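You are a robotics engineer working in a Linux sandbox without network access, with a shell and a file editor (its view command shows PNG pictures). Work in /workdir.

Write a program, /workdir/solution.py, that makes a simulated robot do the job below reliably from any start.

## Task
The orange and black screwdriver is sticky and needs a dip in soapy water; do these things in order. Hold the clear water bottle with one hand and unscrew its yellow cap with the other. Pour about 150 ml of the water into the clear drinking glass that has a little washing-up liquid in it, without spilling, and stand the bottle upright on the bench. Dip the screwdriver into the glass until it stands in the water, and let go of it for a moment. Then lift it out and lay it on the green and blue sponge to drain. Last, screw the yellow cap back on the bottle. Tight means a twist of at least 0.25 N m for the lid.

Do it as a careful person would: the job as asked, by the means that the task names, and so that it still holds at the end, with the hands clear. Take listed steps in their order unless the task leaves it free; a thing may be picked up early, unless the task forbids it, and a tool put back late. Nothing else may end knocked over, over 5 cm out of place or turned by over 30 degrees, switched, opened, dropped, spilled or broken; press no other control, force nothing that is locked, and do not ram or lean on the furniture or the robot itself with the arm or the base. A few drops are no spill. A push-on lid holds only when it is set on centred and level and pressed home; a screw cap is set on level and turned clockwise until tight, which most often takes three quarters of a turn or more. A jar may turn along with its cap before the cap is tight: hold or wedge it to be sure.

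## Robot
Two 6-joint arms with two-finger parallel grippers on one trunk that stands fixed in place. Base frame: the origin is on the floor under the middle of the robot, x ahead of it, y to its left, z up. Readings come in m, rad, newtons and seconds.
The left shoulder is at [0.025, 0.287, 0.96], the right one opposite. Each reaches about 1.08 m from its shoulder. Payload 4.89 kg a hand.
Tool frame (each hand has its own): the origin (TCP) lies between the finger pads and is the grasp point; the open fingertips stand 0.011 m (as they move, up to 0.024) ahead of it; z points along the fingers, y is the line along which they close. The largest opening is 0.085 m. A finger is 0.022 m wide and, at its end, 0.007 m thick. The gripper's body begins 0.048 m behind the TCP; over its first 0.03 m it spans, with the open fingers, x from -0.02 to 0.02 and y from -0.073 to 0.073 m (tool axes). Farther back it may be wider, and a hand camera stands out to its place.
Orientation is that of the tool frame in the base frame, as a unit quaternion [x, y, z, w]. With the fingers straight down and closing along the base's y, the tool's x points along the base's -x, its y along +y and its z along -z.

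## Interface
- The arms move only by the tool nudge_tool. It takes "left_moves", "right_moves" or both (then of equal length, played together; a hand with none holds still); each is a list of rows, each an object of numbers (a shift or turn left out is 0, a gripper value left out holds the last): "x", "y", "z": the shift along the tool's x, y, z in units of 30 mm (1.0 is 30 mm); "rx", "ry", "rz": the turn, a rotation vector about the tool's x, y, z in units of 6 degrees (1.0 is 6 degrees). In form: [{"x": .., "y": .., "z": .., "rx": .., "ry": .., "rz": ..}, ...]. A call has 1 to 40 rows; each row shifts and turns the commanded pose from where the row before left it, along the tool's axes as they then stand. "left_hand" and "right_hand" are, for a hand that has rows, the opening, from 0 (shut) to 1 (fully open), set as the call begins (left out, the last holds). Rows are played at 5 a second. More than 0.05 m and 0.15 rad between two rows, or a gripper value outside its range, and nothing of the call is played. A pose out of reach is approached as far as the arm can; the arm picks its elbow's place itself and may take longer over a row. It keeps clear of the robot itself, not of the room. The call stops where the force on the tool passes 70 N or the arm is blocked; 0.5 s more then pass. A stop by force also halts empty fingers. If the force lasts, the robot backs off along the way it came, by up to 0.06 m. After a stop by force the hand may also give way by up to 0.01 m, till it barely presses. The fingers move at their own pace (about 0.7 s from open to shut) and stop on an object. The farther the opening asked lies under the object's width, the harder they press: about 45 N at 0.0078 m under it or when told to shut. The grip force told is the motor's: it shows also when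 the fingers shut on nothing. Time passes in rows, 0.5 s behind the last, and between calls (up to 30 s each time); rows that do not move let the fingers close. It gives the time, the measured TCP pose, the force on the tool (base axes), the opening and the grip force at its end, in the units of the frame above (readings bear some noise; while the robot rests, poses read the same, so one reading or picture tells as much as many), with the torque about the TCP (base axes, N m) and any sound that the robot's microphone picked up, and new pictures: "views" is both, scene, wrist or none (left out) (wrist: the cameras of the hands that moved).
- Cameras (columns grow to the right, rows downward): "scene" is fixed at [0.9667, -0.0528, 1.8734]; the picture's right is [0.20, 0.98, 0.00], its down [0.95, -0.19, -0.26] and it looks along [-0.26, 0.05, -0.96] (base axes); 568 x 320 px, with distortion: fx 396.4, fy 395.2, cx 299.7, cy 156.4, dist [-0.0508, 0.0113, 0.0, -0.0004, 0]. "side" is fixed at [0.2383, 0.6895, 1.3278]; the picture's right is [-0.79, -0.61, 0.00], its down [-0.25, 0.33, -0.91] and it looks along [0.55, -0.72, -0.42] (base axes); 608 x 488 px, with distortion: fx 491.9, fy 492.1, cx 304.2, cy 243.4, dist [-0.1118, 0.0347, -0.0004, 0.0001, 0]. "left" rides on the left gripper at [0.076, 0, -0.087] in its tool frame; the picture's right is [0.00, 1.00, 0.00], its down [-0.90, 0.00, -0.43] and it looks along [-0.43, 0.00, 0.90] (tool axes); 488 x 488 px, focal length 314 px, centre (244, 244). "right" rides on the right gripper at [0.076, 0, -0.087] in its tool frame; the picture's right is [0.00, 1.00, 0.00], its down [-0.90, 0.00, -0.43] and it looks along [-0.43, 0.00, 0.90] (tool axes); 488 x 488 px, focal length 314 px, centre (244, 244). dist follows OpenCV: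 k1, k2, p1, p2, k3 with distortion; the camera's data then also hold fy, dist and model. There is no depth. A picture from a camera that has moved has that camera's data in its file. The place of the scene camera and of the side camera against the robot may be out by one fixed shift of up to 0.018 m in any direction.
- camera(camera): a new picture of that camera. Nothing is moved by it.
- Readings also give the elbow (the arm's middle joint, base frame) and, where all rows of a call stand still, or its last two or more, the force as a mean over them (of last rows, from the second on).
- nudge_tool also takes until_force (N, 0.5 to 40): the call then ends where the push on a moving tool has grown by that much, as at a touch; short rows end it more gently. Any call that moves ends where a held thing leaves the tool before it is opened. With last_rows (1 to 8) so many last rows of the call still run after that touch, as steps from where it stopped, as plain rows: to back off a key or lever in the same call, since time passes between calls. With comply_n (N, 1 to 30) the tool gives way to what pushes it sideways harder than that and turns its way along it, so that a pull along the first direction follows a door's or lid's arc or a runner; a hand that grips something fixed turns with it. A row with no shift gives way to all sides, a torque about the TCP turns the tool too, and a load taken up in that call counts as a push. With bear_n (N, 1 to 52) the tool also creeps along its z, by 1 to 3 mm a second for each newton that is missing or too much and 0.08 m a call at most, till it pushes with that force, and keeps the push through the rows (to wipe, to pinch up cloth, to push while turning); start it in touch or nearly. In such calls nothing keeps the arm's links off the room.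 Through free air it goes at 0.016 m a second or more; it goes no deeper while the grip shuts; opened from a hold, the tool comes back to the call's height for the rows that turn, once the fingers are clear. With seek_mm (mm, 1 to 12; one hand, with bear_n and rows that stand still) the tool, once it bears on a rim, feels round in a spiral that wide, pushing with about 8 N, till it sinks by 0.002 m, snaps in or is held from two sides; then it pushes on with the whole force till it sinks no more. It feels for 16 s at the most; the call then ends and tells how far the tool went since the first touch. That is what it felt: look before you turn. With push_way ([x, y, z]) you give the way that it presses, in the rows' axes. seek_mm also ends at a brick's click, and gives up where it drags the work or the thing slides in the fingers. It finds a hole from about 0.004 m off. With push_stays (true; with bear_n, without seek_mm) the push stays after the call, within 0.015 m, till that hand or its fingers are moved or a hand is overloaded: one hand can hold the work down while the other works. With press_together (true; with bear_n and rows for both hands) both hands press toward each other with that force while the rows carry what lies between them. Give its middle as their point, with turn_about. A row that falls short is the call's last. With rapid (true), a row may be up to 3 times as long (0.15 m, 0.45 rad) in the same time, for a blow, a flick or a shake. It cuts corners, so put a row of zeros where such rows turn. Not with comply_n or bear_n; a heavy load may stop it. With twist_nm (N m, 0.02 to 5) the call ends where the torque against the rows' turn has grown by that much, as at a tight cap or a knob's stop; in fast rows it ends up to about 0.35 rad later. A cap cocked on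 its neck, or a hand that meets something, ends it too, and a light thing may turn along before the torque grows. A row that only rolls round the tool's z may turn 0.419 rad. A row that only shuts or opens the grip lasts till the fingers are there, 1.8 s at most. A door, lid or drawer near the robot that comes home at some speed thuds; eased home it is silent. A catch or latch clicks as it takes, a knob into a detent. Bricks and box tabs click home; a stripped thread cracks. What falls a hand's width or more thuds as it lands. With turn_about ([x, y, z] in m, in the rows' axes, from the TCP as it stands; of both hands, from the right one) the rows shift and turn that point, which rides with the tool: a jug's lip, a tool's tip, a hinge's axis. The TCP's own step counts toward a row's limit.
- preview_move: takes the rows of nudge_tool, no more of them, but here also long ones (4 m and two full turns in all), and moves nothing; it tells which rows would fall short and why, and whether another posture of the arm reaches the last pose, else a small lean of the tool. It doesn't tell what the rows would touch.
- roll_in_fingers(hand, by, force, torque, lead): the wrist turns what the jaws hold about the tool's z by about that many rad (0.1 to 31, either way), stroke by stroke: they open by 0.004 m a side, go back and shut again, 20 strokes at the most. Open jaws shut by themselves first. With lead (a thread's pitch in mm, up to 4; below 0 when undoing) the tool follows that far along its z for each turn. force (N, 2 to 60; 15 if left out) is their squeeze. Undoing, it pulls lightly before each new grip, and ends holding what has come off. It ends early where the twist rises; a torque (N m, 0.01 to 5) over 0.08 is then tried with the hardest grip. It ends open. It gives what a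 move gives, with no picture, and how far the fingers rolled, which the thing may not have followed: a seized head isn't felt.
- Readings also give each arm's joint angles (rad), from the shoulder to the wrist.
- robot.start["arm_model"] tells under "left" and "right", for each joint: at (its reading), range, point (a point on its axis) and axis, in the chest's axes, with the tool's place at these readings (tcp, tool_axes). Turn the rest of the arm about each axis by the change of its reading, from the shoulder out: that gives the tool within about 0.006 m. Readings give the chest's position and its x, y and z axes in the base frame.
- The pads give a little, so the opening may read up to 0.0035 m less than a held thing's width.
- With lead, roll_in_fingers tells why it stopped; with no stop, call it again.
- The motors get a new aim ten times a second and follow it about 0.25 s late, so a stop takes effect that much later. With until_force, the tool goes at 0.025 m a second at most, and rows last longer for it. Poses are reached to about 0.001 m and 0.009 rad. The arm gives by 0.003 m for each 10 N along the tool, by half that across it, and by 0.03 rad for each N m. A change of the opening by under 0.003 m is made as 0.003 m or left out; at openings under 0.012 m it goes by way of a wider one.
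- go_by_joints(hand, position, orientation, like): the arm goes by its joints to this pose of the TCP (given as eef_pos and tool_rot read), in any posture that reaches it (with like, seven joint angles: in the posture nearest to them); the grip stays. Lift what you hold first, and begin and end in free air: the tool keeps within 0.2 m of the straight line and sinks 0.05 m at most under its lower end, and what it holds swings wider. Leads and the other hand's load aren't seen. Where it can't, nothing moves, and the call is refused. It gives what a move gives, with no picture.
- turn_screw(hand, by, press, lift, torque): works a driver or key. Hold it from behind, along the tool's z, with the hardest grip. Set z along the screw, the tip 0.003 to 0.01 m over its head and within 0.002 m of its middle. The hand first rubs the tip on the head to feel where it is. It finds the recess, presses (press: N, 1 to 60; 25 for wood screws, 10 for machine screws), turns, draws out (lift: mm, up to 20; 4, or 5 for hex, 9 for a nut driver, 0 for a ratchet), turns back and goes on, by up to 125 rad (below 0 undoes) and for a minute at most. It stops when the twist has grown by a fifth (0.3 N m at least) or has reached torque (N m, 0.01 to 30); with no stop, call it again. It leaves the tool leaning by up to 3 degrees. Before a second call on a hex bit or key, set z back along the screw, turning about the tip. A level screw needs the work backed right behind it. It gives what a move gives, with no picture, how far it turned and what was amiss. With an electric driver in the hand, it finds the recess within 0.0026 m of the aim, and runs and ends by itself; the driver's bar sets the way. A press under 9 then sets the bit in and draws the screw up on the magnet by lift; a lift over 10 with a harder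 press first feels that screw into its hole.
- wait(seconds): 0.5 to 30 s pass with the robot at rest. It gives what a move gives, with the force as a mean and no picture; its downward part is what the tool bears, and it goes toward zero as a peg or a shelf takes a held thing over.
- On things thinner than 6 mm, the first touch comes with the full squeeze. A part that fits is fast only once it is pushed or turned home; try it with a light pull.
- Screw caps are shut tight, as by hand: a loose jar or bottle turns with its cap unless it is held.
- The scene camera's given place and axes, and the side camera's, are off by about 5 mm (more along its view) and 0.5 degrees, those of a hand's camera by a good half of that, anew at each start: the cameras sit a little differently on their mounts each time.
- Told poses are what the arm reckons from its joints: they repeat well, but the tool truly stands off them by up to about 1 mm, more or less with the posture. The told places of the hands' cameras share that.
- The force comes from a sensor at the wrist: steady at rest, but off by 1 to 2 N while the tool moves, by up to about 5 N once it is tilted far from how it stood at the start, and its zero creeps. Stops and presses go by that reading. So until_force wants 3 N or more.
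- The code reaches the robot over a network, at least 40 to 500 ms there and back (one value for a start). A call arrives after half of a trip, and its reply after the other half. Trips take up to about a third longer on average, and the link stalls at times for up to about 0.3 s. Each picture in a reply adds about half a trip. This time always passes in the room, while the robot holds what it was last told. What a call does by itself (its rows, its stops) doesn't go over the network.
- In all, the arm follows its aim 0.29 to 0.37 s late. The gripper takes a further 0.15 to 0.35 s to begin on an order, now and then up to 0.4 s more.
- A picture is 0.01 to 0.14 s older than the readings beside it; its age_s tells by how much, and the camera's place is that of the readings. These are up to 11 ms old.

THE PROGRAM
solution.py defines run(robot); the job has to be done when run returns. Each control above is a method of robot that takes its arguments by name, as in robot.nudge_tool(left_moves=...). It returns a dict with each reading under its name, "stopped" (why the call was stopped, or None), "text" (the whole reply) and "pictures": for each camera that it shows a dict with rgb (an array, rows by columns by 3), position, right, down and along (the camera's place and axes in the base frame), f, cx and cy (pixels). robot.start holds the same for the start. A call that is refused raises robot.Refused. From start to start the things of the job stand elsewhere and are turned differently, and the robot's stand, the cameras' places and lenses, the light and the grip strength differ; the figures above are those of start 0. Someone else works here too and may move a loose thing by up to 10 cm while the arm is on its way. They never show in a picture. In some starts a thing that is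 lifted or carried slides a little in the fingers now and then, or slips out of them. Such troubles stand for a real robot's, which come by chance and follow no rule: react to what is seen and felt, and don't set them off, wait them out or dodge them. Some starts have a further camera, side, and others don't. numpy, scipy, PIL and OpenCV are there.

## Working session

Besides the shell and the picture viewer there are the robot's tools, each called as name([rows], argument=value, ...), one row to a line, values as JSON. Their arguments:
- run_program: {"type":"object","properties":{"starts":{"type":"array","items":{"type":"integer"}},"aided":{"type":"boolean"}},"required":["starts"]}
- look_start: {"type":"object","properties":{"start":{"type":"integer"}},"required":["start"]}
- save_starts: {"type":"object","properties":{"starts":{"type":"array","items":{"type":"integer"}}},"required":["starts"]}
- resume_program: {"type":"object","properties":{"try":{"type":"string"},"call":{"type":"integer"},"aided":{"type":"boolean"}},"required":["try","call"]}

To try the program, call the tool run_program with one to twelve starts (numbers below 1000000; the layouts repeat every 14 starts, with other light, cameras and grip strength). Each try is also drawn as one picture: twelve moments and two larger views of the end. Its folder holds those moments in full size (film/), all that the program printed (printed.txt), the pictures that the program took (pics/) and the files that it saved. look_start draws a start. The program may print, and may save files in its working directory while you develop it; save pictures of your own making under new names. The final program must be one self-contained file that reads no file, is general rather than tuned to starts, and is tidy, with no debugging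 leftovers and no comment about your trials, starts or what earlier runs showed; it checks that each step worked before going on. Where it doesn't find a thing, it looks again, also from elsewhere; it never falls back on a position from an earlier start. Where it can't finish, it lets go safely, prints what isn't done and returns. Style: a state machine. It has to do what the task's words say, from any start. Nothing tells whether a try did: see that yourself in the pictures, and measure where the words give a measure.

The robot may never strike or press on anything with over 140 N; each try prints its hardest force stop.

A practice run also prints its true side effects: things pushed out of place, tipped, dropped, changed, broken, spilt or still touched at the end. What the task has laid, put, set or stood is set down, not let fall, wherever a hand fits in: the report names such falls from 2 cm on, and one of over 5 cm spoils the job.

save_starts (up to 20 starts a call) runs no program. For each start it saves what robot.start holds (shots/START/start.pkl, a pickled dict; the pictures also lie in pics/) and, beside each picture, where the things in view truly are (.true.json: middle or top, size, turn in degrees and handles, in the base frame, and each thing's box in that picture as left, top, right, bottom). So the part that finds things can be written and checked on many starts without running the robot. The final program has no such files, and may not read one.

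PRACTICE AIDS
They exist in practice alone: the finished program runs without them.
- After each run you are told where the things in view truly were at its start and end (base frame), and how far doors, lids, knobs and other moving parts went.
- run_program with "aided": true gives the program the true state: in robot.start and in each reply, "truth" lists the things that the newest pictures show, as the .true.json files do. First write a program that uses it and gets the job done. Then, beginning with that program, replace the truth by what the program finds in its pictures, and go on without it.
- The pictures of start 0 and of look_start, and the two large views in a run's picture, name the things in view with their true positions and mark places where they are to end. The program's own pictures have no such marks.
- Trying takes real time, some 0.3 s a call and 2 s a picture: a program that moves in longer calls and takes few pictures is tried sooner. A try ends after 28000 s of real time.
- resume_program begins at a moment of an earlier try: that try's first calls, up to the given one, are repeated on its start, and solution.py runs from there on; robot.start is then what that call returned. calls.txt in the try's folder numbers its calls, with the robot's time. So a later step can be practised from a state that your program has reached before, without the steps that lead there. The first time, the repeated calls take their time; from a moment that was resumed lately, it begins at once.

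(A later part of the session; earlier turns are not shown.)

```bash
cd /workdir && cat src/4_job.py
```

```text
# ---------------------------------------------------------------- the job

class State(Enum):
    """Each state's value names the method of Job that carries it out."""
    SURVEY = "survey"
    SEARCH = "search"
    HOLD_BOTTLE = "hold_bottle"
    STEADY_BOTTLE = "steady_bottle"
    UNSCREW = "unscrew"
    PUT_CAP_DOWN = "put_cap_down"
    POUR = "pour"
    STAND_BOTTLE = "stand_bottle"
    TAKE_DRIVER = "take_driver"
    DIP = "dip"
    DRAIN = "drain"
    TAKE_CAP = "take_cap"
    SCREW_ON = "screw_on"
    CLEAR_HANDS = "clear_hands"
    DONE = "done"


MOST_SETBACKS, MOST_VISITS, POSTURE_COST, LOW_CLUTTER = 6, 20, 0.3, 0.028
Transfer = namedtuple("Transfer", "risk pick grip place")


class Job:
    """The state machine. A state records what it has achieved once it has checked it, and the next
    state follows from that record, so a setback leads back to whichever step is still to be done."""

    def __init__(self, robot):
        self.rig = Rig(robot)
        self.eyes, self.bench = Eyes(self.rig), Bench(self.rig)
        self.things = self.bench.things
        self.holder, self.capper = self.rig.arms
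        self.missing = {}  # name: the pose at which it was last known, or None
        self.driver_rest = "bench"
        self.surface = SOAP_LEVEL
        self.capped, self.jammed, self.turned = True, False, 0.0
        self.steady = False  # the held bottle stands where the other hand can work on its cap
        self.slipped = False  # the held bottle sits too badly in the fingers to go on with
        self.crowded = False  # the standing bottle may be in the way
        self.overviews = 0
        self.opened = self.poured = self.dipped = self.tight = self.clear = False

    @property
    def drained(self):
        """Whether the dipped screwdriver lies with its balance well inside the sponge."""
        lies = self.driver_rest == "sponge" and "driver" in self.things and "driver" not in self.missing
        return self.dipped and lies and self.over_sponge(self.things["driver"], 0.008)

    def over_sponge(self, driver, margin=0.0):
        balance = apply(np.linalg.inv(self.things["sponge"]) @ driver, DRIVER_BALANCE * UP[None])[0]
        return all(np.abs(balance[:2]) < np.divide(SPONGE_SIZE[:2], 2) - margin)

    def next_state(self):
        if self.bench.room is None:
            return State.SURVEY
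        if self.missing:
            return State.SEARCH
        if self.holder.holds("bottle") and self.slipped:
            return State.STAND_BOTTLE
        if not self.poured:
            if not self.holder.holds("bottle"):
                return State.HOLD_BOTTLE
            if self.capped:
                return State.UNSCREW if self.steady else State.STEADY_BOTTLE
            return State.PUT_CAP_DOWN if self.capper.holds("cap") else State.POUR
        if not self.drained:
            if self.holder.holds("bottle"):
                return State.STAND_BOTTLE
            if self.carrier() is None:
                return State.HOLD_BOTTLE if self.crowded else State.TAKE_DRIVER
            return State.DRAIN if self.dipped else State.DIP
        if not self.tight:
            if not self.holder.holds("bottle"):
                return State.HOLD_BOTTLE
            if not self.steady:
                return State.STEADY_BOTTLE
            if self.jammed:
                return State.UNSCREW
            if self.capper.holds("cap"):
                return State.PUT_CAP_DOWN if abs(upright_slant(self.capper.load.pose)) > 0.3 else State.SCREW_ON
            return State.SCREW_ON if self.capped else State.TAKE_CAP
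        return State.DONE if self.clear else State.CLEAR_HANDS

    def run(self):
        setbacks, visits = Counter(), Counter()
        state = self.next_state()
        while state is not State.DONE and setbacks[state] < MOST_SETBACKS and visits[state] < MOST_VISITS:
            visits[state] += 1
            print(state.name)
            try:
                getattr(self, state.value)()
                setbacks[state] = 0
            except Setback as setback:
                setbacks[state] += MOST_SETBACKS if isinstance(setback, Impasse) else 1
                print(f"  setback: {setback}")
                self.recover(setback)
            state = self.next_state()
        if state is not State.DONE:
            self.let_go()
        self.report()

    def report(self):
        stood = self.poured and "bottle" in self.things and "bottle" not in self.missing
        steps = {"unscrewing the cap": self.opened, "pouring the water": self.poured,
                 "standing the bottle down": stood, "dipping the screwdriver": self.dipped,
                 "laying the screwdriver on the sponge": self.drained, "screwing the cap on": self.tight,
                 "clearing the hands": self.clear}
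        left = [step for step, done in steps.items() if not done]
        print("Not done: " + "; ".join(left) + "." if left
              else f"Done, with about {glass_volume(self.surface):.0f} ml poured.")

    def recover(self, setback):
        """Note what has fallen and which poses have failed, and take the empty hands out of the way."""
        self.bench.failures += [arm.pose for arm in self.rig.arms]
        if isinstance(setback, Dropped):
            self.missing[setback.name] = None
            if setback.name == "driver":
                self.driver_rest = "bench"
        for arm in self.rig.arms:
            if arm.load is None:
                with suppress(Setback):
                    self.park(arm)

    def let_go(self):
        """Set down whatever is held and take both hands away."""
        ways = {"bottle": self.stand_bottle, "cap": self.put_cap_down, "driver": self.put_driver_down}
        for arm in (self.capper, self.holder):
            with suppress(Setback):
                if arm.load is not None:
                    ways[arm.load.name]()
            with suppress(Setback):
                if arm.load is not None:
                    self.rig.follow(arm, raised(arm.pose, BENCH + 0.01 - arm.pose[2, 3]), step=0.005, touch=4)
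                    self.rig.release(arm, FULL_OPENING)
                    self.rig.follow(arm, backed(arm.pose, 0.08))
            with suppress(Setback):
                self.park(arm)

    # ---- moving

    def carrier(self):
        return next((arm for arm in self.rig.arms if arm.holds("driver")), None)

    def go(self, arm, goal, flipped=None):
        if flipped is not None and flipped != arm.flipped:
            self.park(arm)
            self.rig.change_posture(arm, flipped)
        try:
            self.rig.follow(arm, self.bench.route(arm, goal), step=0.035 if arm.load is None else 0.02)
        except Setback:
            self.bench.failures.append(goal)
            raise

    def park(self, arm):
        home = arm.home(arm.flipped)
        if length(place_of(home - arm.pose)) > 0.01:
            self.go(arm, home)

    def plan(self, arm, paths, opening, costs=0.0, postures=(False, True), **conditions):
        """The safest of the paths; a setback if none is free. A hand that holds something keeps its posture."""
        plan = safest(self.bench.plan(arm, flipped, paths, opening, arm.load,
                                      costs=costs + POSTURE_COST * (flipped != arm.flipped), **conditions)
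                      for flipped in (postures if arm.load is None else [arm.flipped]))
        if plan is None:
            raise Setback(f"there is no room for the {arm.name} hand")
        return plan

    def reach_for(self, name, plan, opening, slack=0.0):
        """Follow an approach stop by stop, keeping it on the thing as the hand's camera sees it.

        The fingertips may come down on something low, within slack of the end; the hand then stays just over it.
        """
        arm, planned = plan.arm, self.things[name]
        self.rig.fingers(arm, opening)
        self.go(arm, plan.path[0], plan.flipped)
        try:
            for stop in plan.path[1:]:
                correction = self.confirm(name, [self.eyes.view(arm.name)], planned)
                if self.rig.follow(arm, correction @ stop, step=0.012, touch=7):
                    if length(place_of(correction @ plan.path[-1] - arm.pose)) >= slack:
                        raise Setback(f"the {arm.name} hand met something on its way to the {name}")
                    self.rig.follow(arm, backed(arm.pose, 0.004))
        except Setback:
            self.rig.follow(arm, plan.path[0], step=0.02)
            raise

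    def grasp(self, arm, name, width, opening):
        """Shut the fingers on the thing; if its width is not felt, let go and back off."""
        self.rig.fingers(arm, 0.0)
        if not 0.7 * width < arm.opening < 1.2 * width:
            self.rig.release(arm, opening)
            self.rig.follow(arm, backed(arm.pose, 0.08), step=0.02)
            raise Setback(f"the fingers missed the {name}")
        placed = np.linalg.inv(arm.pose) @ self.things.pop(name)
        centred = [1.0, 0.0, 1.0]
        arm.load = Load(name, axis_pose(place_of(placed) * centred, placed[:3, 2] * centred), arm.opening)

    def set_down(self, arm, goal, way=-UP, force=4.0):
        """Bring the held thing to its goal by touch, coming along the given way."""
        if not (self.rig.follow(arm, moved(goal, -0.02 * way), step=0.005, touch=force + 1)
                or self.rig.follow(arm, moved(goal, 0.025 * way), step=0.002, touch=force)):
            self.rig.follow(arm, moved(goal, -0.04 * way), step=0.01)
            raise Setback(f"the {arm.load.name} did not touch down")

    def put(self, arm, opening):
        """Open the fingers and leave the thing where it is."""
        self.things[arm.load.name] = arm.held_pose()
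        self.rig.release(arm, opening)

    # ---- looking

    def neck_marks(self):
        return capped_marks if self.capped else ring_marks

    def appearance(self, name):
        """How the thing is recognised as it now is: first guesses, marks, and the ways it can move."""
        if name == "bottle":
            return round_guesses("yellow", CAP_SEAT, 0.016), bottle_marks(self.neck_marks()), SLIDING
        if name == "cap":
            return cap_guesses, cap_marks, np.vstack([SLIDING, turns(4 * UP)])
        if name == "glass":
            return round_guesses(liquid_layer(self.surface), self.surface, 0.03), glass_marks(self.surface), SLIDING
        if name == "sponge":
            return sponge_guesses, sponge_marks, SLIDING_AND_TURNING
        return self.driver_appearance(self.driver_rest)

    def driver_appearance(self, rest):
        if rest == "glass":
            return lambda view, near: list(driver_in_glass(self.things["glass"], RESTING_LEAN)), driver_marks, LEANING
        height = HANDLE_RADIUS - 0.001 + (SPONGE_SIZE[2] if rest == "sponge" else 0.0)
        return lying_driver_guesses(height), driver_marks, SLIDING_AND_TURNING

    def past_others(self, name, views):
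        """The views without those parts in which the screwdriver or a held thing may hide the named thing."""
        others = {arm.load.name: arm.held_pose() for arm in self.rig.arms if arm.load is not None}
        others.setdefault("driver", self.things.get("driver"))
        balls = [carried(placed, balls_along(PROFILES[other], 0.008))
                 for other, placed in others.items() if other != name and placed is not None]
        return [view.screened(np.vstack([NO_BALLS, *balls])) for view in views]

    def spot(self, name, views):
        """Update where the thing is from the views; if they do not show it, it is missing."""
        found = locate(self.past_others(name, views), *self.appearance(name), self.things[name])
        if found is None:
            self.missing[name] = self.things[name]
            raise Setback(f"the {name} is not to be seen where it was")
        self.things[name] = cap_way_round(views[0], found, self.things[name]) if name == "cap" else found
        return self.things[name]

    def confirm(self, name, views, planned, noise=0.0):
        """See that the thing is about where a plan had it; gives the motion that takes it from there."""
        seen = self.spot(name, views)
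        distance = length(apply(seen - planned, np.outer([0.0, 0.1], UP))).max()
        if distance > 0.025:
            raise Setback(f"the {name} is not where the plan had it")
        if distance < noise:
            seen = self.things[name] = planned
        return pose(place_of(seen), seen[:3, 2], planned[:3, 0]) @ np.linalg.inv(planned)

    def unmoved(self, name, views):
        """Whether the views show the thing where it is thought to be."""
        found = locate(self.past_others(name, views), *self.appearance(name), self.things[name])
        return found is not None and length(place_of(found - self.things[name])) < 0.012

    def glance(self):
        """Check from above whether anything has been moved."""
        scene = self.eyes.view("scene")
        for name, placed in self.things.items():
            guesses, marks, moves = self.appearance(name)
            view, = self.past_others(name, [scene])
            there = fit([view], marks, placed, moves)
            if there.quality < SURE and math.isfinite(there.distance) and moves is not LEANING:
                other = max((fit([view], marks, guess, moves) for guess in guesses(view, place_of(placed))),
                            key=lambda sighting: sighting.quality, default=there)
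                if other.quality > max(SURE + 0.1, there.quality + 0.3):
                    print(f"  the {name} has been moved")
                    self.things[name] = other.pose

    def look_at(self, arm, target, distance, pitches, across, needed):
        """Take a view of the target, from square to across if there is room, clear of the needed spheres."""
        others = np.vstack([needed, self.rig.other(arm).balls_now()])
        tools, alongs = viewpoints(target, distance, np.array(pitches) * DEG)
        sight_lines = np.insert(target - distance * np.array([[0.7], [0.4]]) * alongs[:, None], 3, 0.015, axis=-1)
        behind = np.insert(on_bench(target + 0.11 * unit(level(alongs)), 0.04), 3, 0.01, axis=-1)[:, None]
        blocking = np.minimum(self.bench.gaps(sight_lines), gaps_between(sight_lines, others))
        costs = 2 * ramp(-blocking.min(axis=1), -0.03, 0.0) + 0.5 * ramp(-self.bench.gaps(behind)[:, 0], -0.03, 0.02)
        self.rig.fingers(arm, FULL_OPENING)
        plan = self.plan(arm, tools[:, None], FULL_OPENING, costs + 1.5 * (alongs @ across) ** 2, others=others)
        self.go(arm, plan.path[0], plan.flipped)
        return self.eyes.view(arm.name)

    def inspect(self, arm, views=()):
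        """Update how the held cap or screwdriver sits in the fingers, where it may have slid or swung."""
        views = [*views, self.eyes.view(arm.name)]
        name, placed, (ahead, across, along) = arm.load.name, arm.held_pose(), arm.pose[:3, :3].T
        marks, moves, angles = self.appearance(name)[1], shifts(ahead, along), [0.0]
< truncated lines 299-512 >
...038:
            self.rig.release(arm, 0.06)
            self.rig.follow(arm, raised(arm.pose, 0.06))
            raise Setback("the cap has not come off")
        self.capped, self.jammed, self.turned, self.opened = False, False, 0.0, True
        arm.load = Load("cap", CAP_GRIP, arm.opening)
        self.rig.follow(arm, raised(arm.pose, 0.06), step=0.01)

    def put_cap_down(self):
        arm = self.capper
        self.glance()
        spots = self.bench.spots()
        crowding = sum(np.exp(-gaps_to_posts(np.insert(spots, 3, 0.0, axis=1), posts_of(name, placed)) / 0.05)
                       for name, placed in self.things.items())
        near_edge = np.exp(-(spots[:, 0] - self.bench.edge) / 0.05)
        costs = 3 * crowding + near_edge + 0.3 * length(spots - place_of(arm.pose))
        plan = self.plan(arm, cap_onto(spots, around(8), arm.load.pose), 0.06, np.repeat(costs, 8), near=["bench"])
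        self.go(arm, plan.path[0])
        self.rig.follow(arm, raised(plan.path[1], 0.03), step=0.02)
        self.set_down(arm, plan.path[1])
        self.put(arm, 0.06)
        self.things["cap"] = cap_lying(cap_middle(self.things["cap"]), self.things["cap"][:3, 2])
        self.rig.follow(arm, plan.path[0], step=0.02)
        self.spot("cap", [self.eyes.view(arm.name)])

    def take_cap(self):
        arm = self.capper
        self.glance()
        paths, costs = cap_pick(self.things["cap"])
        try:
            plan = self.plan(arm, paths, 0.06, costs, postures=[False], near=["cap", "bench", "clutter"])
        except Setback:
            self.steady = False
            raise
        self.reach_for("cap", plan, 0.06, LOW_CLUTTER)
        self.grasp(arm, "cap", 0.0316, 0.06)
        self.rig.follow(arm, raised(arm.pose, 0.07), step=0.015)

    def seat_cap(self, seated):
        """Set the held cap on the start of the thread and let it settle there."""
        arm = self.capper
        self.inspect(arm)
        slide = place_of(arm.held_pose() - arm.pose @ CAP_GRIP)
        if length(slide) > 0.008 or slide[2] > 0.004:
            self.put_cap_down()
            raise Setback("the cap has slid in the fingers")

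        def on_thread():
            return abs(arm.held_pose()[2, 3] - BENCH - CAP_SEAT - THREAD_RISE) < 0.003

        self.set_down(arm, moved(seated, 2 * THREAD_RISE * UP - slide))
        if not on_thread():
            self.rig.call("nudge_tool", **{arm.name + "_moves": [{"x": 0}] * 3}, bear_n=8, seek_mm=4)
        if not on_thread():
            self.rig.follow(arm, raised(arm.pose, 0.06), step=0.01)
            self.put_cap_down()
            raise Setback("the cap has not sunk onto the thread")
        centred = moved(seated, level(place_of(arm.held_pose() - seated)) + THREAD_RISE * UP)
        self.rig.release(arm, 0.05)
        self.capped = True
        self.rig.follow(arm, centred)

    def screw_on(self):
        arm, seated = self.capper, self.above_neck()
        if arm.holds("cap"):
            self.seat_cap(seated)
        else:
            self.rig.follow(arm, seated, step=0.015)
        reply = self.rig.call("roll_in_fingers", hand=arm.name, by=14, force=40, torque=TIGHTENING_TORQUE, lead=3)
        self.turned += reply["fingers rolled"]
        self.rig.release(arm, 0.06)
        self.rig.follow(arm, raised(arm.pose, 0.06), step=0.015)
        if "shut on nothing" in (reply["stopped"] or ""):
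            self.capped, self.turned = False, 0.0
            raise Dropped("cap")
        if "rose to the torque" not in (reply["stopped"] or ""):
            raise Setback("the cap is not tight yet")
        self.jammed = self.turned < LEAST_TURN
        if self.jammed:
            raise Setback("the cap has jammed before it was home")
        self.tight = True

    # ---- pouring

    def pour(self):
        arm, watcher = self.holder, self.capper
        self.glance()
        ways = list(itertools.product(heading(around(24)), (1, -1)))
        tilts = np.linspace(0, LAST_TILT, 9)
        paths = holding(np.array([bottle_pouring(self.things["glass"], *way, tilts) for way in ways]), arm.load.pose)
        crossing = ramp(-arm.side * place_of(backed(paths[:, 4], 0.1) - self.things["glass"])[:, 1], -0.16, 0.1)
        way, side = ways[self.plan(arm, paths, arm.opening, 2 * crossing, near=["bench"], others=NO_BALLS).index]

        def tools_at(*angles):
            return holding(bottle_pouring(self.things["glass"], way, side, angles), arm.load.pose)

        planned = self.things["glass"]
        sweep = arm.balls(arm.solve(tools_at(*tilts), arm.flipped), arm.opening, arm.load)
        self.park(watcher)
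        self.lift_bottle()
        self.go(arm, tools_at(0.0)[0])
        view = self.look_at(watcher, place_of(planned) + 0.08 * UP, 0.23, (20, 30, 40), way, sweep.reshape(-1, 4))
        self.confirm("glass", [view], planned)
        self.inspect_bottle()

        def tip(tilt, turn):
            now = math.acos(min(1.0, arm.held_pose()[2, 2]))
            self.rig.follow(arm, tools_at(*np.linspace(now, tilt, 24)), step=0.015, turn=turn)

        try:
            self.fill(tip, view)
        finally:
            if arm.load is not None:
                tip(0.0, 0.1)

    def fill(self, tip, before):
        """Pour in portions; after each, tip back till the stream stops and read the level in the glass."""
        tilts = np.arange(FIRST_TILT, LAST_TILT, DEG)
        kept, level_before = bottle_capacity(tilts), self.surface
        tilt, volume = FIRST_TILT, glass_volume(self.surface)
        while volume < WANTED - 5:
            if self.slipped:
                raise Setback("the bottle has slipped in the fingers")
            if tilt >= tilts[-1]:
                raise Impasse("the bottle gives no more water")
            tip(tilt, 0.05)
            self.rig.wait(2.0)
            tip(tilt - 8 * DEG, 0.05)
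            self.rig.wait(1.5)
            self.inspect_bottle()
            view, known = self.eyes.view(self.capper.name), self.surface
            if ring_astray(view, self.holder.held_pose()):
                self.slipped = True
            self.surface = max(known, water_level(before, view, self.things["glass"], level_before))
            if not self.unmoved("glass", [view]):
                self.surface = known
                raise Setback("the glass is no longer under the bottle")
            rise, volume = glass_volume(self.surface) - volume, glass_volume(self.surface)
            portion = np.clip(WANTED + 3 - volume - rise, -10.0, 38.0)  # about another rise is still to come
            tilt = np.interp(portion - np.interp(tilt, tilts, kept), -kept, tilts)
        self.poured = True

    def stand_bottle(self):
        self.park(self.capper)
        self.glance()
        self.carry_bottle(self.plan_bottle_stand())
        self.crowded = False
        self.leave_bottle()

    def leave_bottle(self):
        """Let go of the standing bottle, back off, and see that it stands."""
        arm = self.holder
        self.put(arm, FULL_OPENING)
        self.rig.follow(arm, side_approach(arm.pose)[1::-1], step=0.02)
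        self.spot("bottle", [self.eyes.view(arm.name)])
        self.park(arm)

    # ---- the screwdriver

    def driver_goals(self, goal):
        """Paths of the screwdriver to a goal, what it may touch there, and the opening that frees it."""
        if goal == "glass":
            return driver_into(self.things["glass"]), ["glass", "bench"], FULL_OPENING
        if goal == "sponge":
            sponge = self.things["sponge"]
            yaws = bearing(sponge[:3, 0]) + np.array([0, 180, -15, 15, 165, 195]) * DEG
            return driver_onto(place_of(sponge)[None] + SPONGE_SIZE[2] * UP, yaws), ["sponge"], 0.055
        return driver_onto(self.bench.spots(0.08), around(8)), ["bench"], 0.055

    def plan_place(self, arm, flipped, grip, goal, others=None, costs=0.0):
        paths, near, opening = self.driver_goals(goal)
        tools = holding(paths, grip)
        tools = np.concatenate([tools, backed(tools[:, -1:], 0.08)], axis=1)
        return self.bench.plan(arm, flipped, tools, opening, Load("driver", grip, 0.0), near, others, costs)

    def plan_transfer(self, rest, goal):
        """The hand, posture and grip that take the screwdriver most safely from its rest to the goal."""
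        placed, standing = self.things["driver"], rest == "glass"
        poses = spun(placed, around(16)) if standing else pose(place_of(placed), placed[:3, 2], -UP)[None]
        lift = -0.135 * placed[:3, 2] if standing else 0.09 * UP
        transfers = []
        fetching = goal == "bench" and not standing
        near = ["driver", "bench", "clutter"] if fetching else ["driver", "bench"]
        for arm, flipped, (cost, grip) in itertools.product(self.rig.arms, (False, True), driver_grips(fetching)):
            tools = holding(poses, grip)
            paths = course(backed(tools, 0.11), backed(tools, 0.05), tools, moved(tools, lift / 2), moved(tools, lift))
            pick = self.bench.plan(arm, flipped, paths, FULL_OPENING if standing else 0.055, None, near, NO_BALLS,
                                   cost + POSTURE_COST * (flipped != arm.flipped))
            if pick is not None:
                with self.bench.supposing("driver", None):
                    place = self.plan_place(arm, flipped, grip, goal, NO_BALLS)
                if place is not None:
                    transfers.append(Transfer(pick.risk + place.risk, pick, grip, place))
        return safest(transfers)

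    def plan_lifts(self):
        """For each way in which the screwdriver may lean in the glass, how to get it to the sponge."""
        lifts = []
        for leaning in driver_in_glass(self.things["glass"], RESTING_LEAN):
            with self.bench.supposing("driver", leaning):
                lifts.append(self.plan_transfer("glass", "sponge"))
        return lifts

    def driver_room(self):
        """Spheres that the screwdriver's remaining moves are likely to sweep."""
        transfers = []
        if self.poured and not self.drained and "driver" in self.things:
            transfers.append(self.plan_transfer(self.driver_rest, "sponge" if self.dipped else "glass"))
            if not self.dipped:
                transfers.append(safest(self.plan_lifts()))
        return np.vstack([NO_BALLS] + [plan.balls for each in transfers if each for plan in (each.pick, each.place)])

    def take_driver(self):
        for arm in self.rig.arms:
            self.park(arm)
        self.glance()
        standing = self.driver_rest == "glass"
        direct = self.plan_transfer(self.driver_rest, "sponge" if self.dipped else "glass")
        transfer = direct or self.plan_transfer(self.driver_rest, "bench")
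        if transfer is None:
            self.crowded = True
            raise Setback("there is no room to take the screwdriver")
        pick, opening = transfer.pick, FULL_OPENING if standing else 0.055
        self.reach_for("driver", pick._replace(path=pick.path[:3]), opening, 0.0 if standing else LOW_CLUTTER)
        self.grasp(pick.arm, "driver", 0.031, opening)
        lift = -0.135 * pick.arm.held_pose()[:3, 2] if standing else 0.09 * UP
        self.rig.follow(pick.arm, moved(pick.arm.pose, lift), step=0.012)
        if standing:
            self.rig.wait(2.0)
        if direct is None:
            self.put_driver_down()

    def hover(self, goal, costs=0.0):
        """Carry the screwdriver to the start of its way to the goal; None if this grip allows no way."""
        arm = self.carrier()
        plan = self.plan_place(arm, arm.flipped, arm.load.pose, goal, costs=costs)
        if plan is not None:
            self.go(arm, plan.path[0])
        return plan

    def dip(self):
        arm = self.carrier()
        watcher, planned = self.rig.other(arm), self.things["glass"]
        plan = self.hover("glass", np.repeat([lift.risk if lift else 10.0 for lift in self.plan_lifts()], SPINS))
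        if plan is None:
            return self.put_driver_down()
        standing = plan.path[2] @ arm.load.pose
        view = self.look_at(watcher, place_of(planned) + 0.16 * UP, 0.36, (15, 28, 40), arm.pose[:3, 2], plan.balls)
        standing = self.confirm("glass", [view], planned, noise=0.008) @ standing
        if not self.inspect(arm, [view]):
            return self.put_driver_down()
        standing = pose(place_of(standing), standing[:3, 2], arm.held_pose()[:3, 0])
        goal = holding(standing, arm.load.pose)
        self.rig.follow(arm, holding(backed(standing, 0.135), arm.load.pose), step=0.015)
        self.set_down(arm, goal, standing[:3, 2])
        if length(place_of(arm.pose - goal)) > 0.02 or not self.unmoved("glass", [self.eyes.view(watcher.name)]):
            self.rig.follow(arm, holding(backed(standing, 0.135), arm.load.pose), step=0.015)
            raise Setback("the screwdriver did not reach the floor of the glass")
        self.put(arm, FULL_OPENING)
        self.driver_rest = "glass"
        self.rig.follow(arm, backed(arm.pose, 0.08), step=0.012)
        self.rig.wait(2.0)
        self.spot("driver", [self.eyes.view(each.name) for each in self.rig.arms])
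        self.dipped = True

    def drain(self):
        arm, planned = self.carrier(), self.things["sponge"]
        plan = self.hover("sponge")
        if plan is None:
            return self.put_driver_down()
        resting = plan.path[2] @ arm.load.pose
        self.inspect(arm)
        resting = self.confirm("sponge", [self.eyes.view(arm.name)], planned) @ resting
        self.lay_driver(resting, "sponge")
        if not self.drained:
            raise Setback("the screwdriver does not lie well on the sponge")
        self.park(arm)

    def put_driver_down(self):
        """Lay the screwdriver on the bench, from where it can be taken anew."""
        plan = self.hover("bench")
        if plan is None:
            raise Setback("there is no place to lay the screwdriver")
        self.lay_driver(plan.path[2] @ plan.arm.load.pose, "bench")

    def lay_driver(self, resting, rest):
        """The handle may roll onto a flat when it is let go, so the open fingers fence it in till it has settled."""
        arm = self.carrier()
        goal = holding(pose(place_of(resting), resting[:3, 2], arm.held_pose()[:3, 0]), arm.load.pose)
        self.rig.follow(arm, raised(goal, 0.035), step=0.015)
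        self.set_down(arm, goal, force=3.0)
        self.put(arm, 0.055)
        self.things["driver"], self.driver_rest = resting, rest
        self.rig.wait(6.0)
        self.rig.follow(arm, backed(arm.pose, 0.08), step=0.012)
        self.spot("driver", [self.eyes.view(arm.name)])

    # ---- the end

    def clear_hands(self):
        self.park(self.capper)
        if self.holder.holds("bottle"):
            self.leave_bottle()
        self.clear = True
        self.glance()
        if not self.unmoved("driver", [self.eyes.view("scene")]):
            self.missing["driver"] = self.things["driver"]


def run(robot):
    Job(robot).run()
```

```bash
cd /workdir && ls runs/035_start221 && cat src/dev.py | head -120 && for s in 221 207 200 203; do echo == $s; grep -n -i "level\|astray\|slid" runs/035_start$s/log.txt | head -50; done
```

```text
calls.txt
film
film.png
log.txt
pics
printed.txt
solution.py
state109.pkl
state117.pkl
state13.pkl
state192.pkl
state204.pkl
state213.pkl
state22.pkl
state228.pkl
state237.pkl
state251.pkl
state263.pkl
state274.pkl
state283.pkl
state292.pkl
state30.pkl
state304.pkl
state311.pkl
state39.pkl
state97.pkl
views.pkl
# ---- development hooks (not part of the final program)
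import pickle, time, traceback
np.set_printoptions(precision=4, suppress=True, linewidth=200)
STOP_AT = None
LOG = []
TRUE = {}
KEY = {"bottle": "water bottle", "glass": "drinking glass", "driver": "cross screwdriver", "sponge": "sponge", "cap": "lid"}
MID = {"bottle": 0.1065, "glass": 0.055, "driver": 0.102, "sponge": 0.016, "cap": 0.0065}
FILE = open("log.txt", "w")
JOB = []
def log(*a):
    print(*a, file=FILE, flush=True)
_print = print
def print(*a, **k):
    _print(*a, **k)
    if "file" not in k: _print(*a, file=FILE, flush=True)
NCALL = [0]
class Spy:
    def __init__(s, robot): s.r = robot; s.start = robot.start; s.Refused = robot.Refused
    def __getattr__(s, name):
        def f(**k):
            NCALL[0] += 1
            rep = getattr(s.r, name)(**k)
            if name == "camera":
                TRUE.clear()
                for t in rep.get("truth", []): TRUE[t["name"]] = t
                return rep
            h = k.get("hand") or ("left" if "left_moves" in k else "right")
            log(f"   #{NCALL[0]} t={rep['t']:.1f} {name} {h}", {a: (len(b) if isinstance(b, list) else b) for a, b in k.items() if a not in ("hand","position","orientation","like")},
                np.round(rep[h + "_eef_pos"], 4), "F", np.round(rep[h + "_wrist_force"], 1), "w", rep[h + "_grip_width"], rep["stopped"] or "")
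            if name == "roll_in_fingers": log("      ", {a: rep[a] for a in rep if a in ("fingers rolled", "strokes")}, rep[h + "_ft_torque"], rep["left_ft_torque"], rep["left_wrist_force"])
            extra = [l for l in rep["text"].split("\n") if any(w in l.lower() for w in ("sound", "heard", "short", "thud", "crack", "click"))]
            if extra: log("      TEXT", extra)
            return rep
        return f
_view = Eyes.view
def view(self, camera):
    v = _view(self, camera)
    j = JOB[0]
    LOG.append(dict(camera=camera, cam={k: x for k, x in v.camera.items() if k != "rgb"}, tint=v.tint, truth=dict(TRUE), things=dict(j.things),
                    screens=np.vstack([a.balls(a.joints, a.opening, None) for a in self.rig.arms]), state=j.next_state().name, surface=j.surface,
                    arms=[(a.pose, a.opening, a.load and tuple(a.load)) for a in self.rig.arms], capped=j.capped, rest=j.driver_rest, mounts=dict(self.mounts)))
    off = []
    for n, P, held in [(n, P, 0) for n, P in j.things.items()] + [(a.load.name, a.held_pose(), 1) for a in self.rig.arms if a.load]:
        t = TRUE.get(KEY[n])
        if t:
            d = place_of(P) + MID[n] * P[:3, 2] - t["centre"]
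            if length(d) > (0.004 if held else 0.008): off.append(f"OFF {'held ' * held}{n} {np.round(d * 1000)} tilt {t.get('tilt')} vs {math.acos(min(1, abs(P[2, 2]))) / DEG:.0f}")
    log(f"   view {len(LOG) - 1} {camera}", *off)
    pickle.dump(LOG, open("views.pkl", "wb"))
    return v
Eyes.view = view
def error(name, P):
    t = TRUE.get(KEY[name])
    if not t: return ""
    if name == "bottle" and t["tilt"] > 3: pass
    c = place_of(P) + {"bottle": 0.1065, "glass": 0.055, "driver": 0.102, "sponge": 0.016, "cap": 0.0065}[name] * P[:3, 2]
    return f"err {np.round((c - t['centre']) * 1000, 1)} tilt {t.get('tilt')}"
_locate = locate
def locate(views, guesses, marks, moves, last=None):
    P = _locate(views, guesses, marks, moves, last)
    if P is not None: log("   locate q", [round(float(fit([v], marks, P, moves).quality), 2) for v in views])
    return P
_spot = Job.spot
def spot(self, name, views):
    b = self.things[name]; P = _spot(self, name, views)
    log("   spot", name, place_of(P), "moved", np.round(place_of(P - b) * 1000, 1), error(name, P))
    return P
Job.spot = spot
_neck = Job.sight_neck
def sight_neck(self):
    P = _neck(self); log("   neck", error("bottle", P)); return P
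Job.sight_neck = sight_neck
_inspect = Job.inspect
def inspect(self, arm, views=()):
    b = arm.held_pose(); ok = _inspect(self, arm, views); P = arm.held_pose()
    log("   inspect", arm.load.name, ok, "moved", np.round(place_of(P - b) * 1000, 1), "deg", round(float(strides(np.stack([b, P]))[1][0] / DEG), 1), "before", error(arm.load.name, b), "after", error(arm.load.name, P))
    return ok
Job.inspect = inspect
_bottle = Job.inspect_bottle
def inspect_bottle(self):
    b = self.holder.held_pose(); _bottle(self); P = self.holder.held_pose()
    if length(place_of(P - b)) > 1e-6: log("   inspect bottle moved", np.round(place_of(P - b) * 1000, 1), "deg", round(float(strides(np.stack([b, P]))[1][0] / DEG), 1), "before", error("bottle", b), "after", error("bottle", P))
Job.inspect_bottle = inspect_bottle
_level = water_level
def water_level(*a):
    h = _level(*a); log(f"   level {h:.4f} ml {glass_volume(h):.0f} tilt {math.acos(min(1, JOB[0].holder.held_pose()[2, 2])) / DEG:.1f}"); return h
_astray = ring_astray
ASTRAY = [0, None]
def ring_astray(*a):
    r = _astray(*a); ASTRAY[0] += 1
    if r: log("   ASTRAY")
    return r or ASTRAY[0] == ASTRAY[1]
class Stop(Exception): pass
def run(robot):
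    job = Job(Spy(robot)); JOB.append(job)
    for st in State:
        if hasattr(job, st.value):
            def wrap(f=getattr(job, st.value), st=st):
                if st.name == STOP_AT: raise Stop
                try: f()
                finally:
                    pickle.dump(dict(n=NCALL[0], job={k: v for k, v in job.__dict__.items() if k in ("missing","driver_rest","surface","capped","opened","poured","stood","dipped","jammed","turned","crowded","overviews","steady","slipped","tight","clear")}, things=job.things, edge=job.bench.edge,
                                     room=None if job.bench.room is None else job.bench.room.astype(np.float16), tints=job.eyes.tints, mounts=job.eyes.mounts, loads=[a.load and tuple(a.load) for a in job.rig.arms]), open(f"state{NCALL[0]}.pkl", "wb"))
                    log(f" after {st.name} #{NCALL[0]} cpu {time.process_time():.0f}", {n: place_of(P)[:2].round(3).tolist() for n, P in job.things.items()})
            setattr(job, st.value, wrap)
    if RESUME:
        s = pickle.loads(RESUME); job.__dict__.update(s["job"]); job.things.update(s["things"]); job.bench.edge = s["edge"]; job.bench.room = s["room"].astype(float)
        job.eyes.tints, job.eyes.mounts = s["tints"], s["mounts"]
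        for a, l in zip(job.rig.arms, s["loads"]): a.load = l and Load(*l)
        NCALL[0] = s["n"]
    try: job.run()
    except Stop: pass
    except Exception: print(traceback.format_exc())
RESUME = None
== 221
87:   level 0.0180 ml 0 tilt 37.2
95:   level 0.0180 ml 0 tilt 62.1
103:   level 0.0180 ml 0 tilt 67.2
111:   level 0.0180 ml 0 tilt 70.6
119:   level 0.0215 ml 10 tilt 72.1
127:   level 0.0365 ml 51 tilt 74.2
135:   level 0.0460 ml 79 tilt 75.4
143:   level 0.0575 ml 113 tilt 77.3
195:   level 0.0575 ml 113 tilt 37.1
203:   level 0.0575 ml 113 tilt 62.1
211:   level 0.0575 ml 113 tilt 67.4
219:   level 0.0575 ml 113 tilt 70.1
227:   level 0.0575 ml 113 tilt 72.1
235:   level 0.0575 ml 113 tilt 74.0
243:   level 0.0575 ml 113 tilt 75.8
251:   level 0.0595 ml 119 tilt 77.3
259:   level 0.0670 ml 143 tilt 78.7
267:   level 0.0675 ml 144 tilt 78.4
275:   level 0.0685 ml 147 tilt 78.2
== 207
87:   level 0.0180 ml 0 tilt 37.2
95:   level 0.0180 ml 0 tilt 61.6
103:   level 0.0180 ml 0 tilt 67.5
111:   level 0.0180 ml 0 tilt 70.0
119:   level 0.0180 ml 0 tilt 72.5
127:   level 0.0180 ml 0 tilt 74.2
135:   level 0.0260 ml 22 tilt 75.6
143:   level 0.0395 ml 60 tilt 77.3
195:   level 0.0395 ml 60 tilt 37.5
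203:   level 0.0395 ml 60 tilt 62.2
211:   level 0.0395 ml 60 tilt 67.4
219:   level 0.0395 ml 60 tilt 69.9
227:   level 0.0395 ml 60 tilt 72.4
235:   level 0.0395 ml 60 tilt 73.9
243:   level 0.0395 ml 60 tilt 75.8
251:   level 0.0420 ml 67 tilt 77.6
259:   level 0.0500 ml 91 tilt 79.5
267:   level 0.0605 ml 122 tilt 80.6
275:   level 0.0670 ml 143 tilt 80.3
283:   level 0.0665 ml 141 tilt 80.3
291:   level 0.0665 ml 141 tilt 80.8
299:   level 0.0695 ml 150 tilt 81.2
== 200
86:   level 0.0180 ml 0 tilt 37.4
94:   level 0.0180 ml 0 tilt 62.0
102:   level 0.0180 ml 0 tilt 67.3
110:   level 0.0180 ml 0 tilt 70.3
118:   level 0.0180 ml 0 tilt 72.3
126:   level 0.0180 ml 0 tilt 74.1
134:   level 0.0180 ml 0 tilt 76.0
142:   level 0.0275 ml 26 tilt 77.3
194:   level 0.0275 ml 26 tilt 37.0
202:   level 0.0275 ml 26 tilt 62.0
210:   level 0.0275 ml 26 tilt 67.4
218:   level 0.0275 ml 26 tilt 70.5
226:   level 0.0275 ml 26 tilt 72.5
234:   level 0.0275 ml 26 tilt 73.9
242:   level 0.0275 ml 26 tilt 75.7
250:   level 0.0295 ml 32 tilt 77.5
258:   level 0.0375 ml 54 tilt 78.9
266:   level 0.0490 ml 88 tilt 80.7
274:   level 0.0575 ml 113 tilt 82.2
282:   level 0.0645 ml 135 tilt 82.8
290:   level 0.0655 ml 138 tilt 83.0
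298:   level 0.0670 ml 143 tilt 83.5
306:   level 0.0690 ml 149 tilt 83.7
== 203
94:   level 0.0180 ml 0 tilt 37.4
102:   level 0.0180 ml 0 tilt 61.8
110:   level 0.0180 ml 0 tilt 67.2
118:   level 0.0180 ml 0 tilt 70.1
126:   level 0.0180 ml 0 tilt 72.3
134:   level 0.0180 ml 0 tilt 74.1
142:   level 0.0180 ml 0 tilt 75.6
150:   level 0.0245 ml 18 tilt 77.1
202:   level 0.0245 ml 18 tilt 37.5
210:   level 0.0245 ml 18 tilt 62.0
218:   level 0.0245 ml 18 tilt 67.6
226:   level 0.0245 ml 18 tilt 70.4
234:   level 0.0245 ml 18 tilt 72.1
242:   level 0.0245 ml 18 tilt 74.0
250:   level 0.0245 ml 18 tilt 75.6
258:   level 0.0270 ml 25 tilt 77.3
266:   level 0.0370 ml 53 tilt 78.7
274:   level 0.0485 ml 86 tilt 80.5
282:   level 0.0575 ml 113 tilt 82.0
290:   level 0.0640 ml 133 tilt 82.8
298:   level 0.0645 ml 135 tilt 82.9
306:   level 0.0675 ml 144 tilt 83.6
314:   level 0.0705 ml 154 tilt 83.6
```

View /workdir/runs/035_start221/film.png

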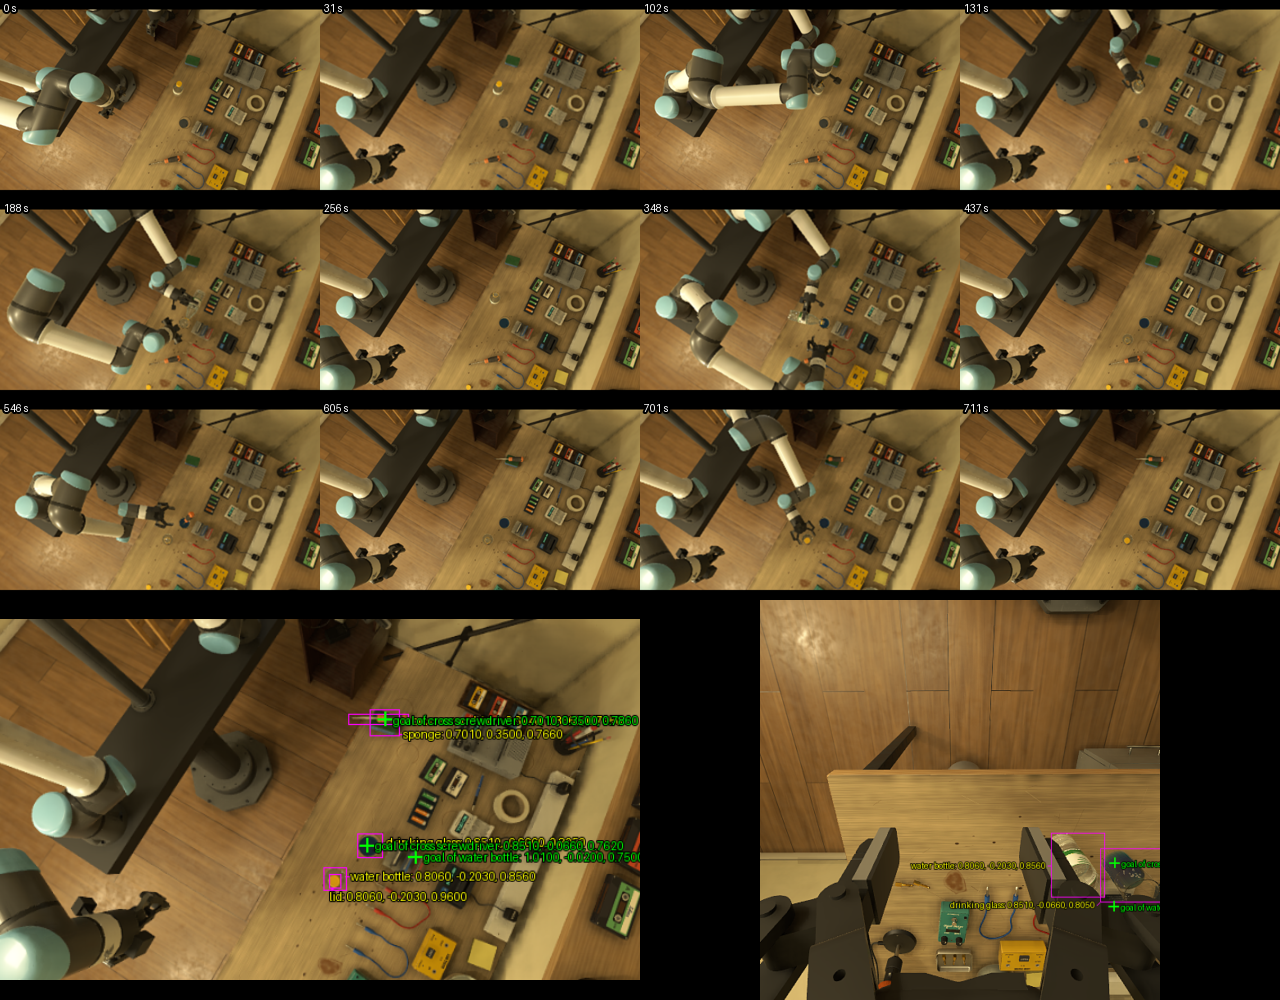

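```bash
cd /workdir && sed -n 1,60p runs/034_start221/calls.txt | cut -c1-170; echo; sed -n 1,60p runs/035_start221/calls.txt | cut -c1-170; cat build.py
```

```text
1 1.0 s nudge_tool
2 3.8 s nudge_tool
3 4.0 s camera
4 7.3 s nudge_tool
5 7.5 s camera
6 11.3 s nudge_tool
7 12.4 s nudge_tool
8 15.4 s nudge_tool
9 15.7 s camera
10 18.8 s nudge_tool
11 19.1 s camera
12 22.8 s nudge_tool
13 23.0 s camera
14 26.1 s camera
15 27.4 s nudge_tool
16 31.6 s go_by_joints
17 35.0 s nudge_tool
18 35.2 s camera
19 40.0 s nudge_tool
20 40.3 s camera
21 46.0 s nudge_tool
22 48.4 s nudge_tool
23 50.2 s nudge_tool
24 55.5 s nudge_tool
25 55.7 s camera
26 61.8 s nudge_tool
27 62.1 s camera
28 64.6 s nudge_tool
29 100.1 s roll_in_fingers
30 102.8 s nudge_tool
31 103.1 s camera
32 112.0 s nudge_tool
33 113.5 s nudge_tool
34 115.5 s nudge_tool
35 116.8 s nudge_tool
36 120.3 s nudge_tool
37 122.0 s nudge_tool
38 124.2 s nudge_tool
39 124.7 s camera
40 125.1 s camera
41 130.3 s nudge_tool
42 133.3 s nudge_tool
43 133.6 s camera
44 137.7 s nudge_tool
45 139.9 s nudge_tool
46 144.3 s nudge_tool
47 144.6 s camera
48 145.0 s camera
49 149.7 s nudge_tool
50 152.4 s wait
51 154.4 s nudge_tool
52 156.7 s wait
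53 157.0 s camera
54 157.3 s camera
55 161.2 s nudge_tool
56 164.0 s wait
57 165.9 s nudge_tool
58 168.2 s wait
59 168.6 s camera
60 169.1 s camera

1 1.1 s nudge_tool
2 3.8 s nudge_tool
3 4.0 s camera
4 7.3 s nudge_tool
5 7.5 s camera
6 11.3 s nudge_tool
7 12.4 s nudge_tool
8 15.4 s nudge_tool
9 15.7 s camera
10 18.8 s nudge_tool
11 19.1 s camera
12 22.8 s nudge_tool
13 23.0 s camera
14 25.7 s camera
15 27.0 s nudge_tool
16 31.2 s go_by_joints
17 34.6 s nudge_tool
18 34.9 s camera
19 39.5 s nudge_tool
20 39.8 s camera
21 45.5 s nudge_tool
22 47.9 s nudge_tool
23 49.5 s nudge_tool
24 54.7 s nudge_tool
25 55.0 s camera
26 61.1 s nudge_tool
27 61.3 s camera
28 63.8 s nudge_tool
29 98.9 s roll_in_fingers
30 101.7 s nudge_tool
31 102.0 s camera
32 110.8 s nudge_tool
33 112.1 s nudge_tool
34 113.8 s nudge_tool
35 115.2 s nudge_tool
36 118.3 s nudge_tool
37 120.0 s nudge_tool
38 122.2 s nudge_tool
39 122.5 s camera
40 123.0 s camera
41 128.2 s nudge_tool
42 130.5 s nudge_tool
43 130.8 s camera
44 134.9 s nudge_tool
45 136.5 s nudge_tool
46 140.9 s nudge_tool
47 141.2 s camera
48 141.6 s camera
49 146.3 s nudge_tool
50 149.1 s wait
51 151.0 s nudge_tool
52 153.3 s wait
53 153.6 s camera
54 153.9 s camera
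55 157.9 s nudge_tool
56 160.7 s wait
57 162.6 s nudge_tool
58 165.0 s wait
59 165.3 s camera
60 165.7 s camera
"""build.py [final | dev [stop=STATE] [resume=runs/.../stateN.pkl]]"""
import glob,sys,zlib,base64
src=''.join(open(f).read() for f in sorted(glob.glob('/workdir/src/[0-9]_*.py')))
open('/workdir/sol.py','w').write(src)
mode=sys.argv[1] if len(sys.argv)>1 else None
if mode=='final': open('/workdir/solution.py','w').write(src)
elif mode:
    dev=open(f'/workdir/src/{mode}.py').read()
    for a in sys.argv[2:]:
        k,v=a.split('=')
        if k=='stop': dev+=f'STOP_AT = {v!r}\n'
        if k=='astray': dev+=f'ASTRAY[1] = {v}\n'
        if k=='resume': dev+=f'import zlib,base64\nRESUME = zlib.decompress(base64.b64decode({base64.b64encode(zlib.compress(open(v,"rb").read()))!r}))\n'
    open('/workdir/solution.py','w').write(src+'\n\n'+dev)
```

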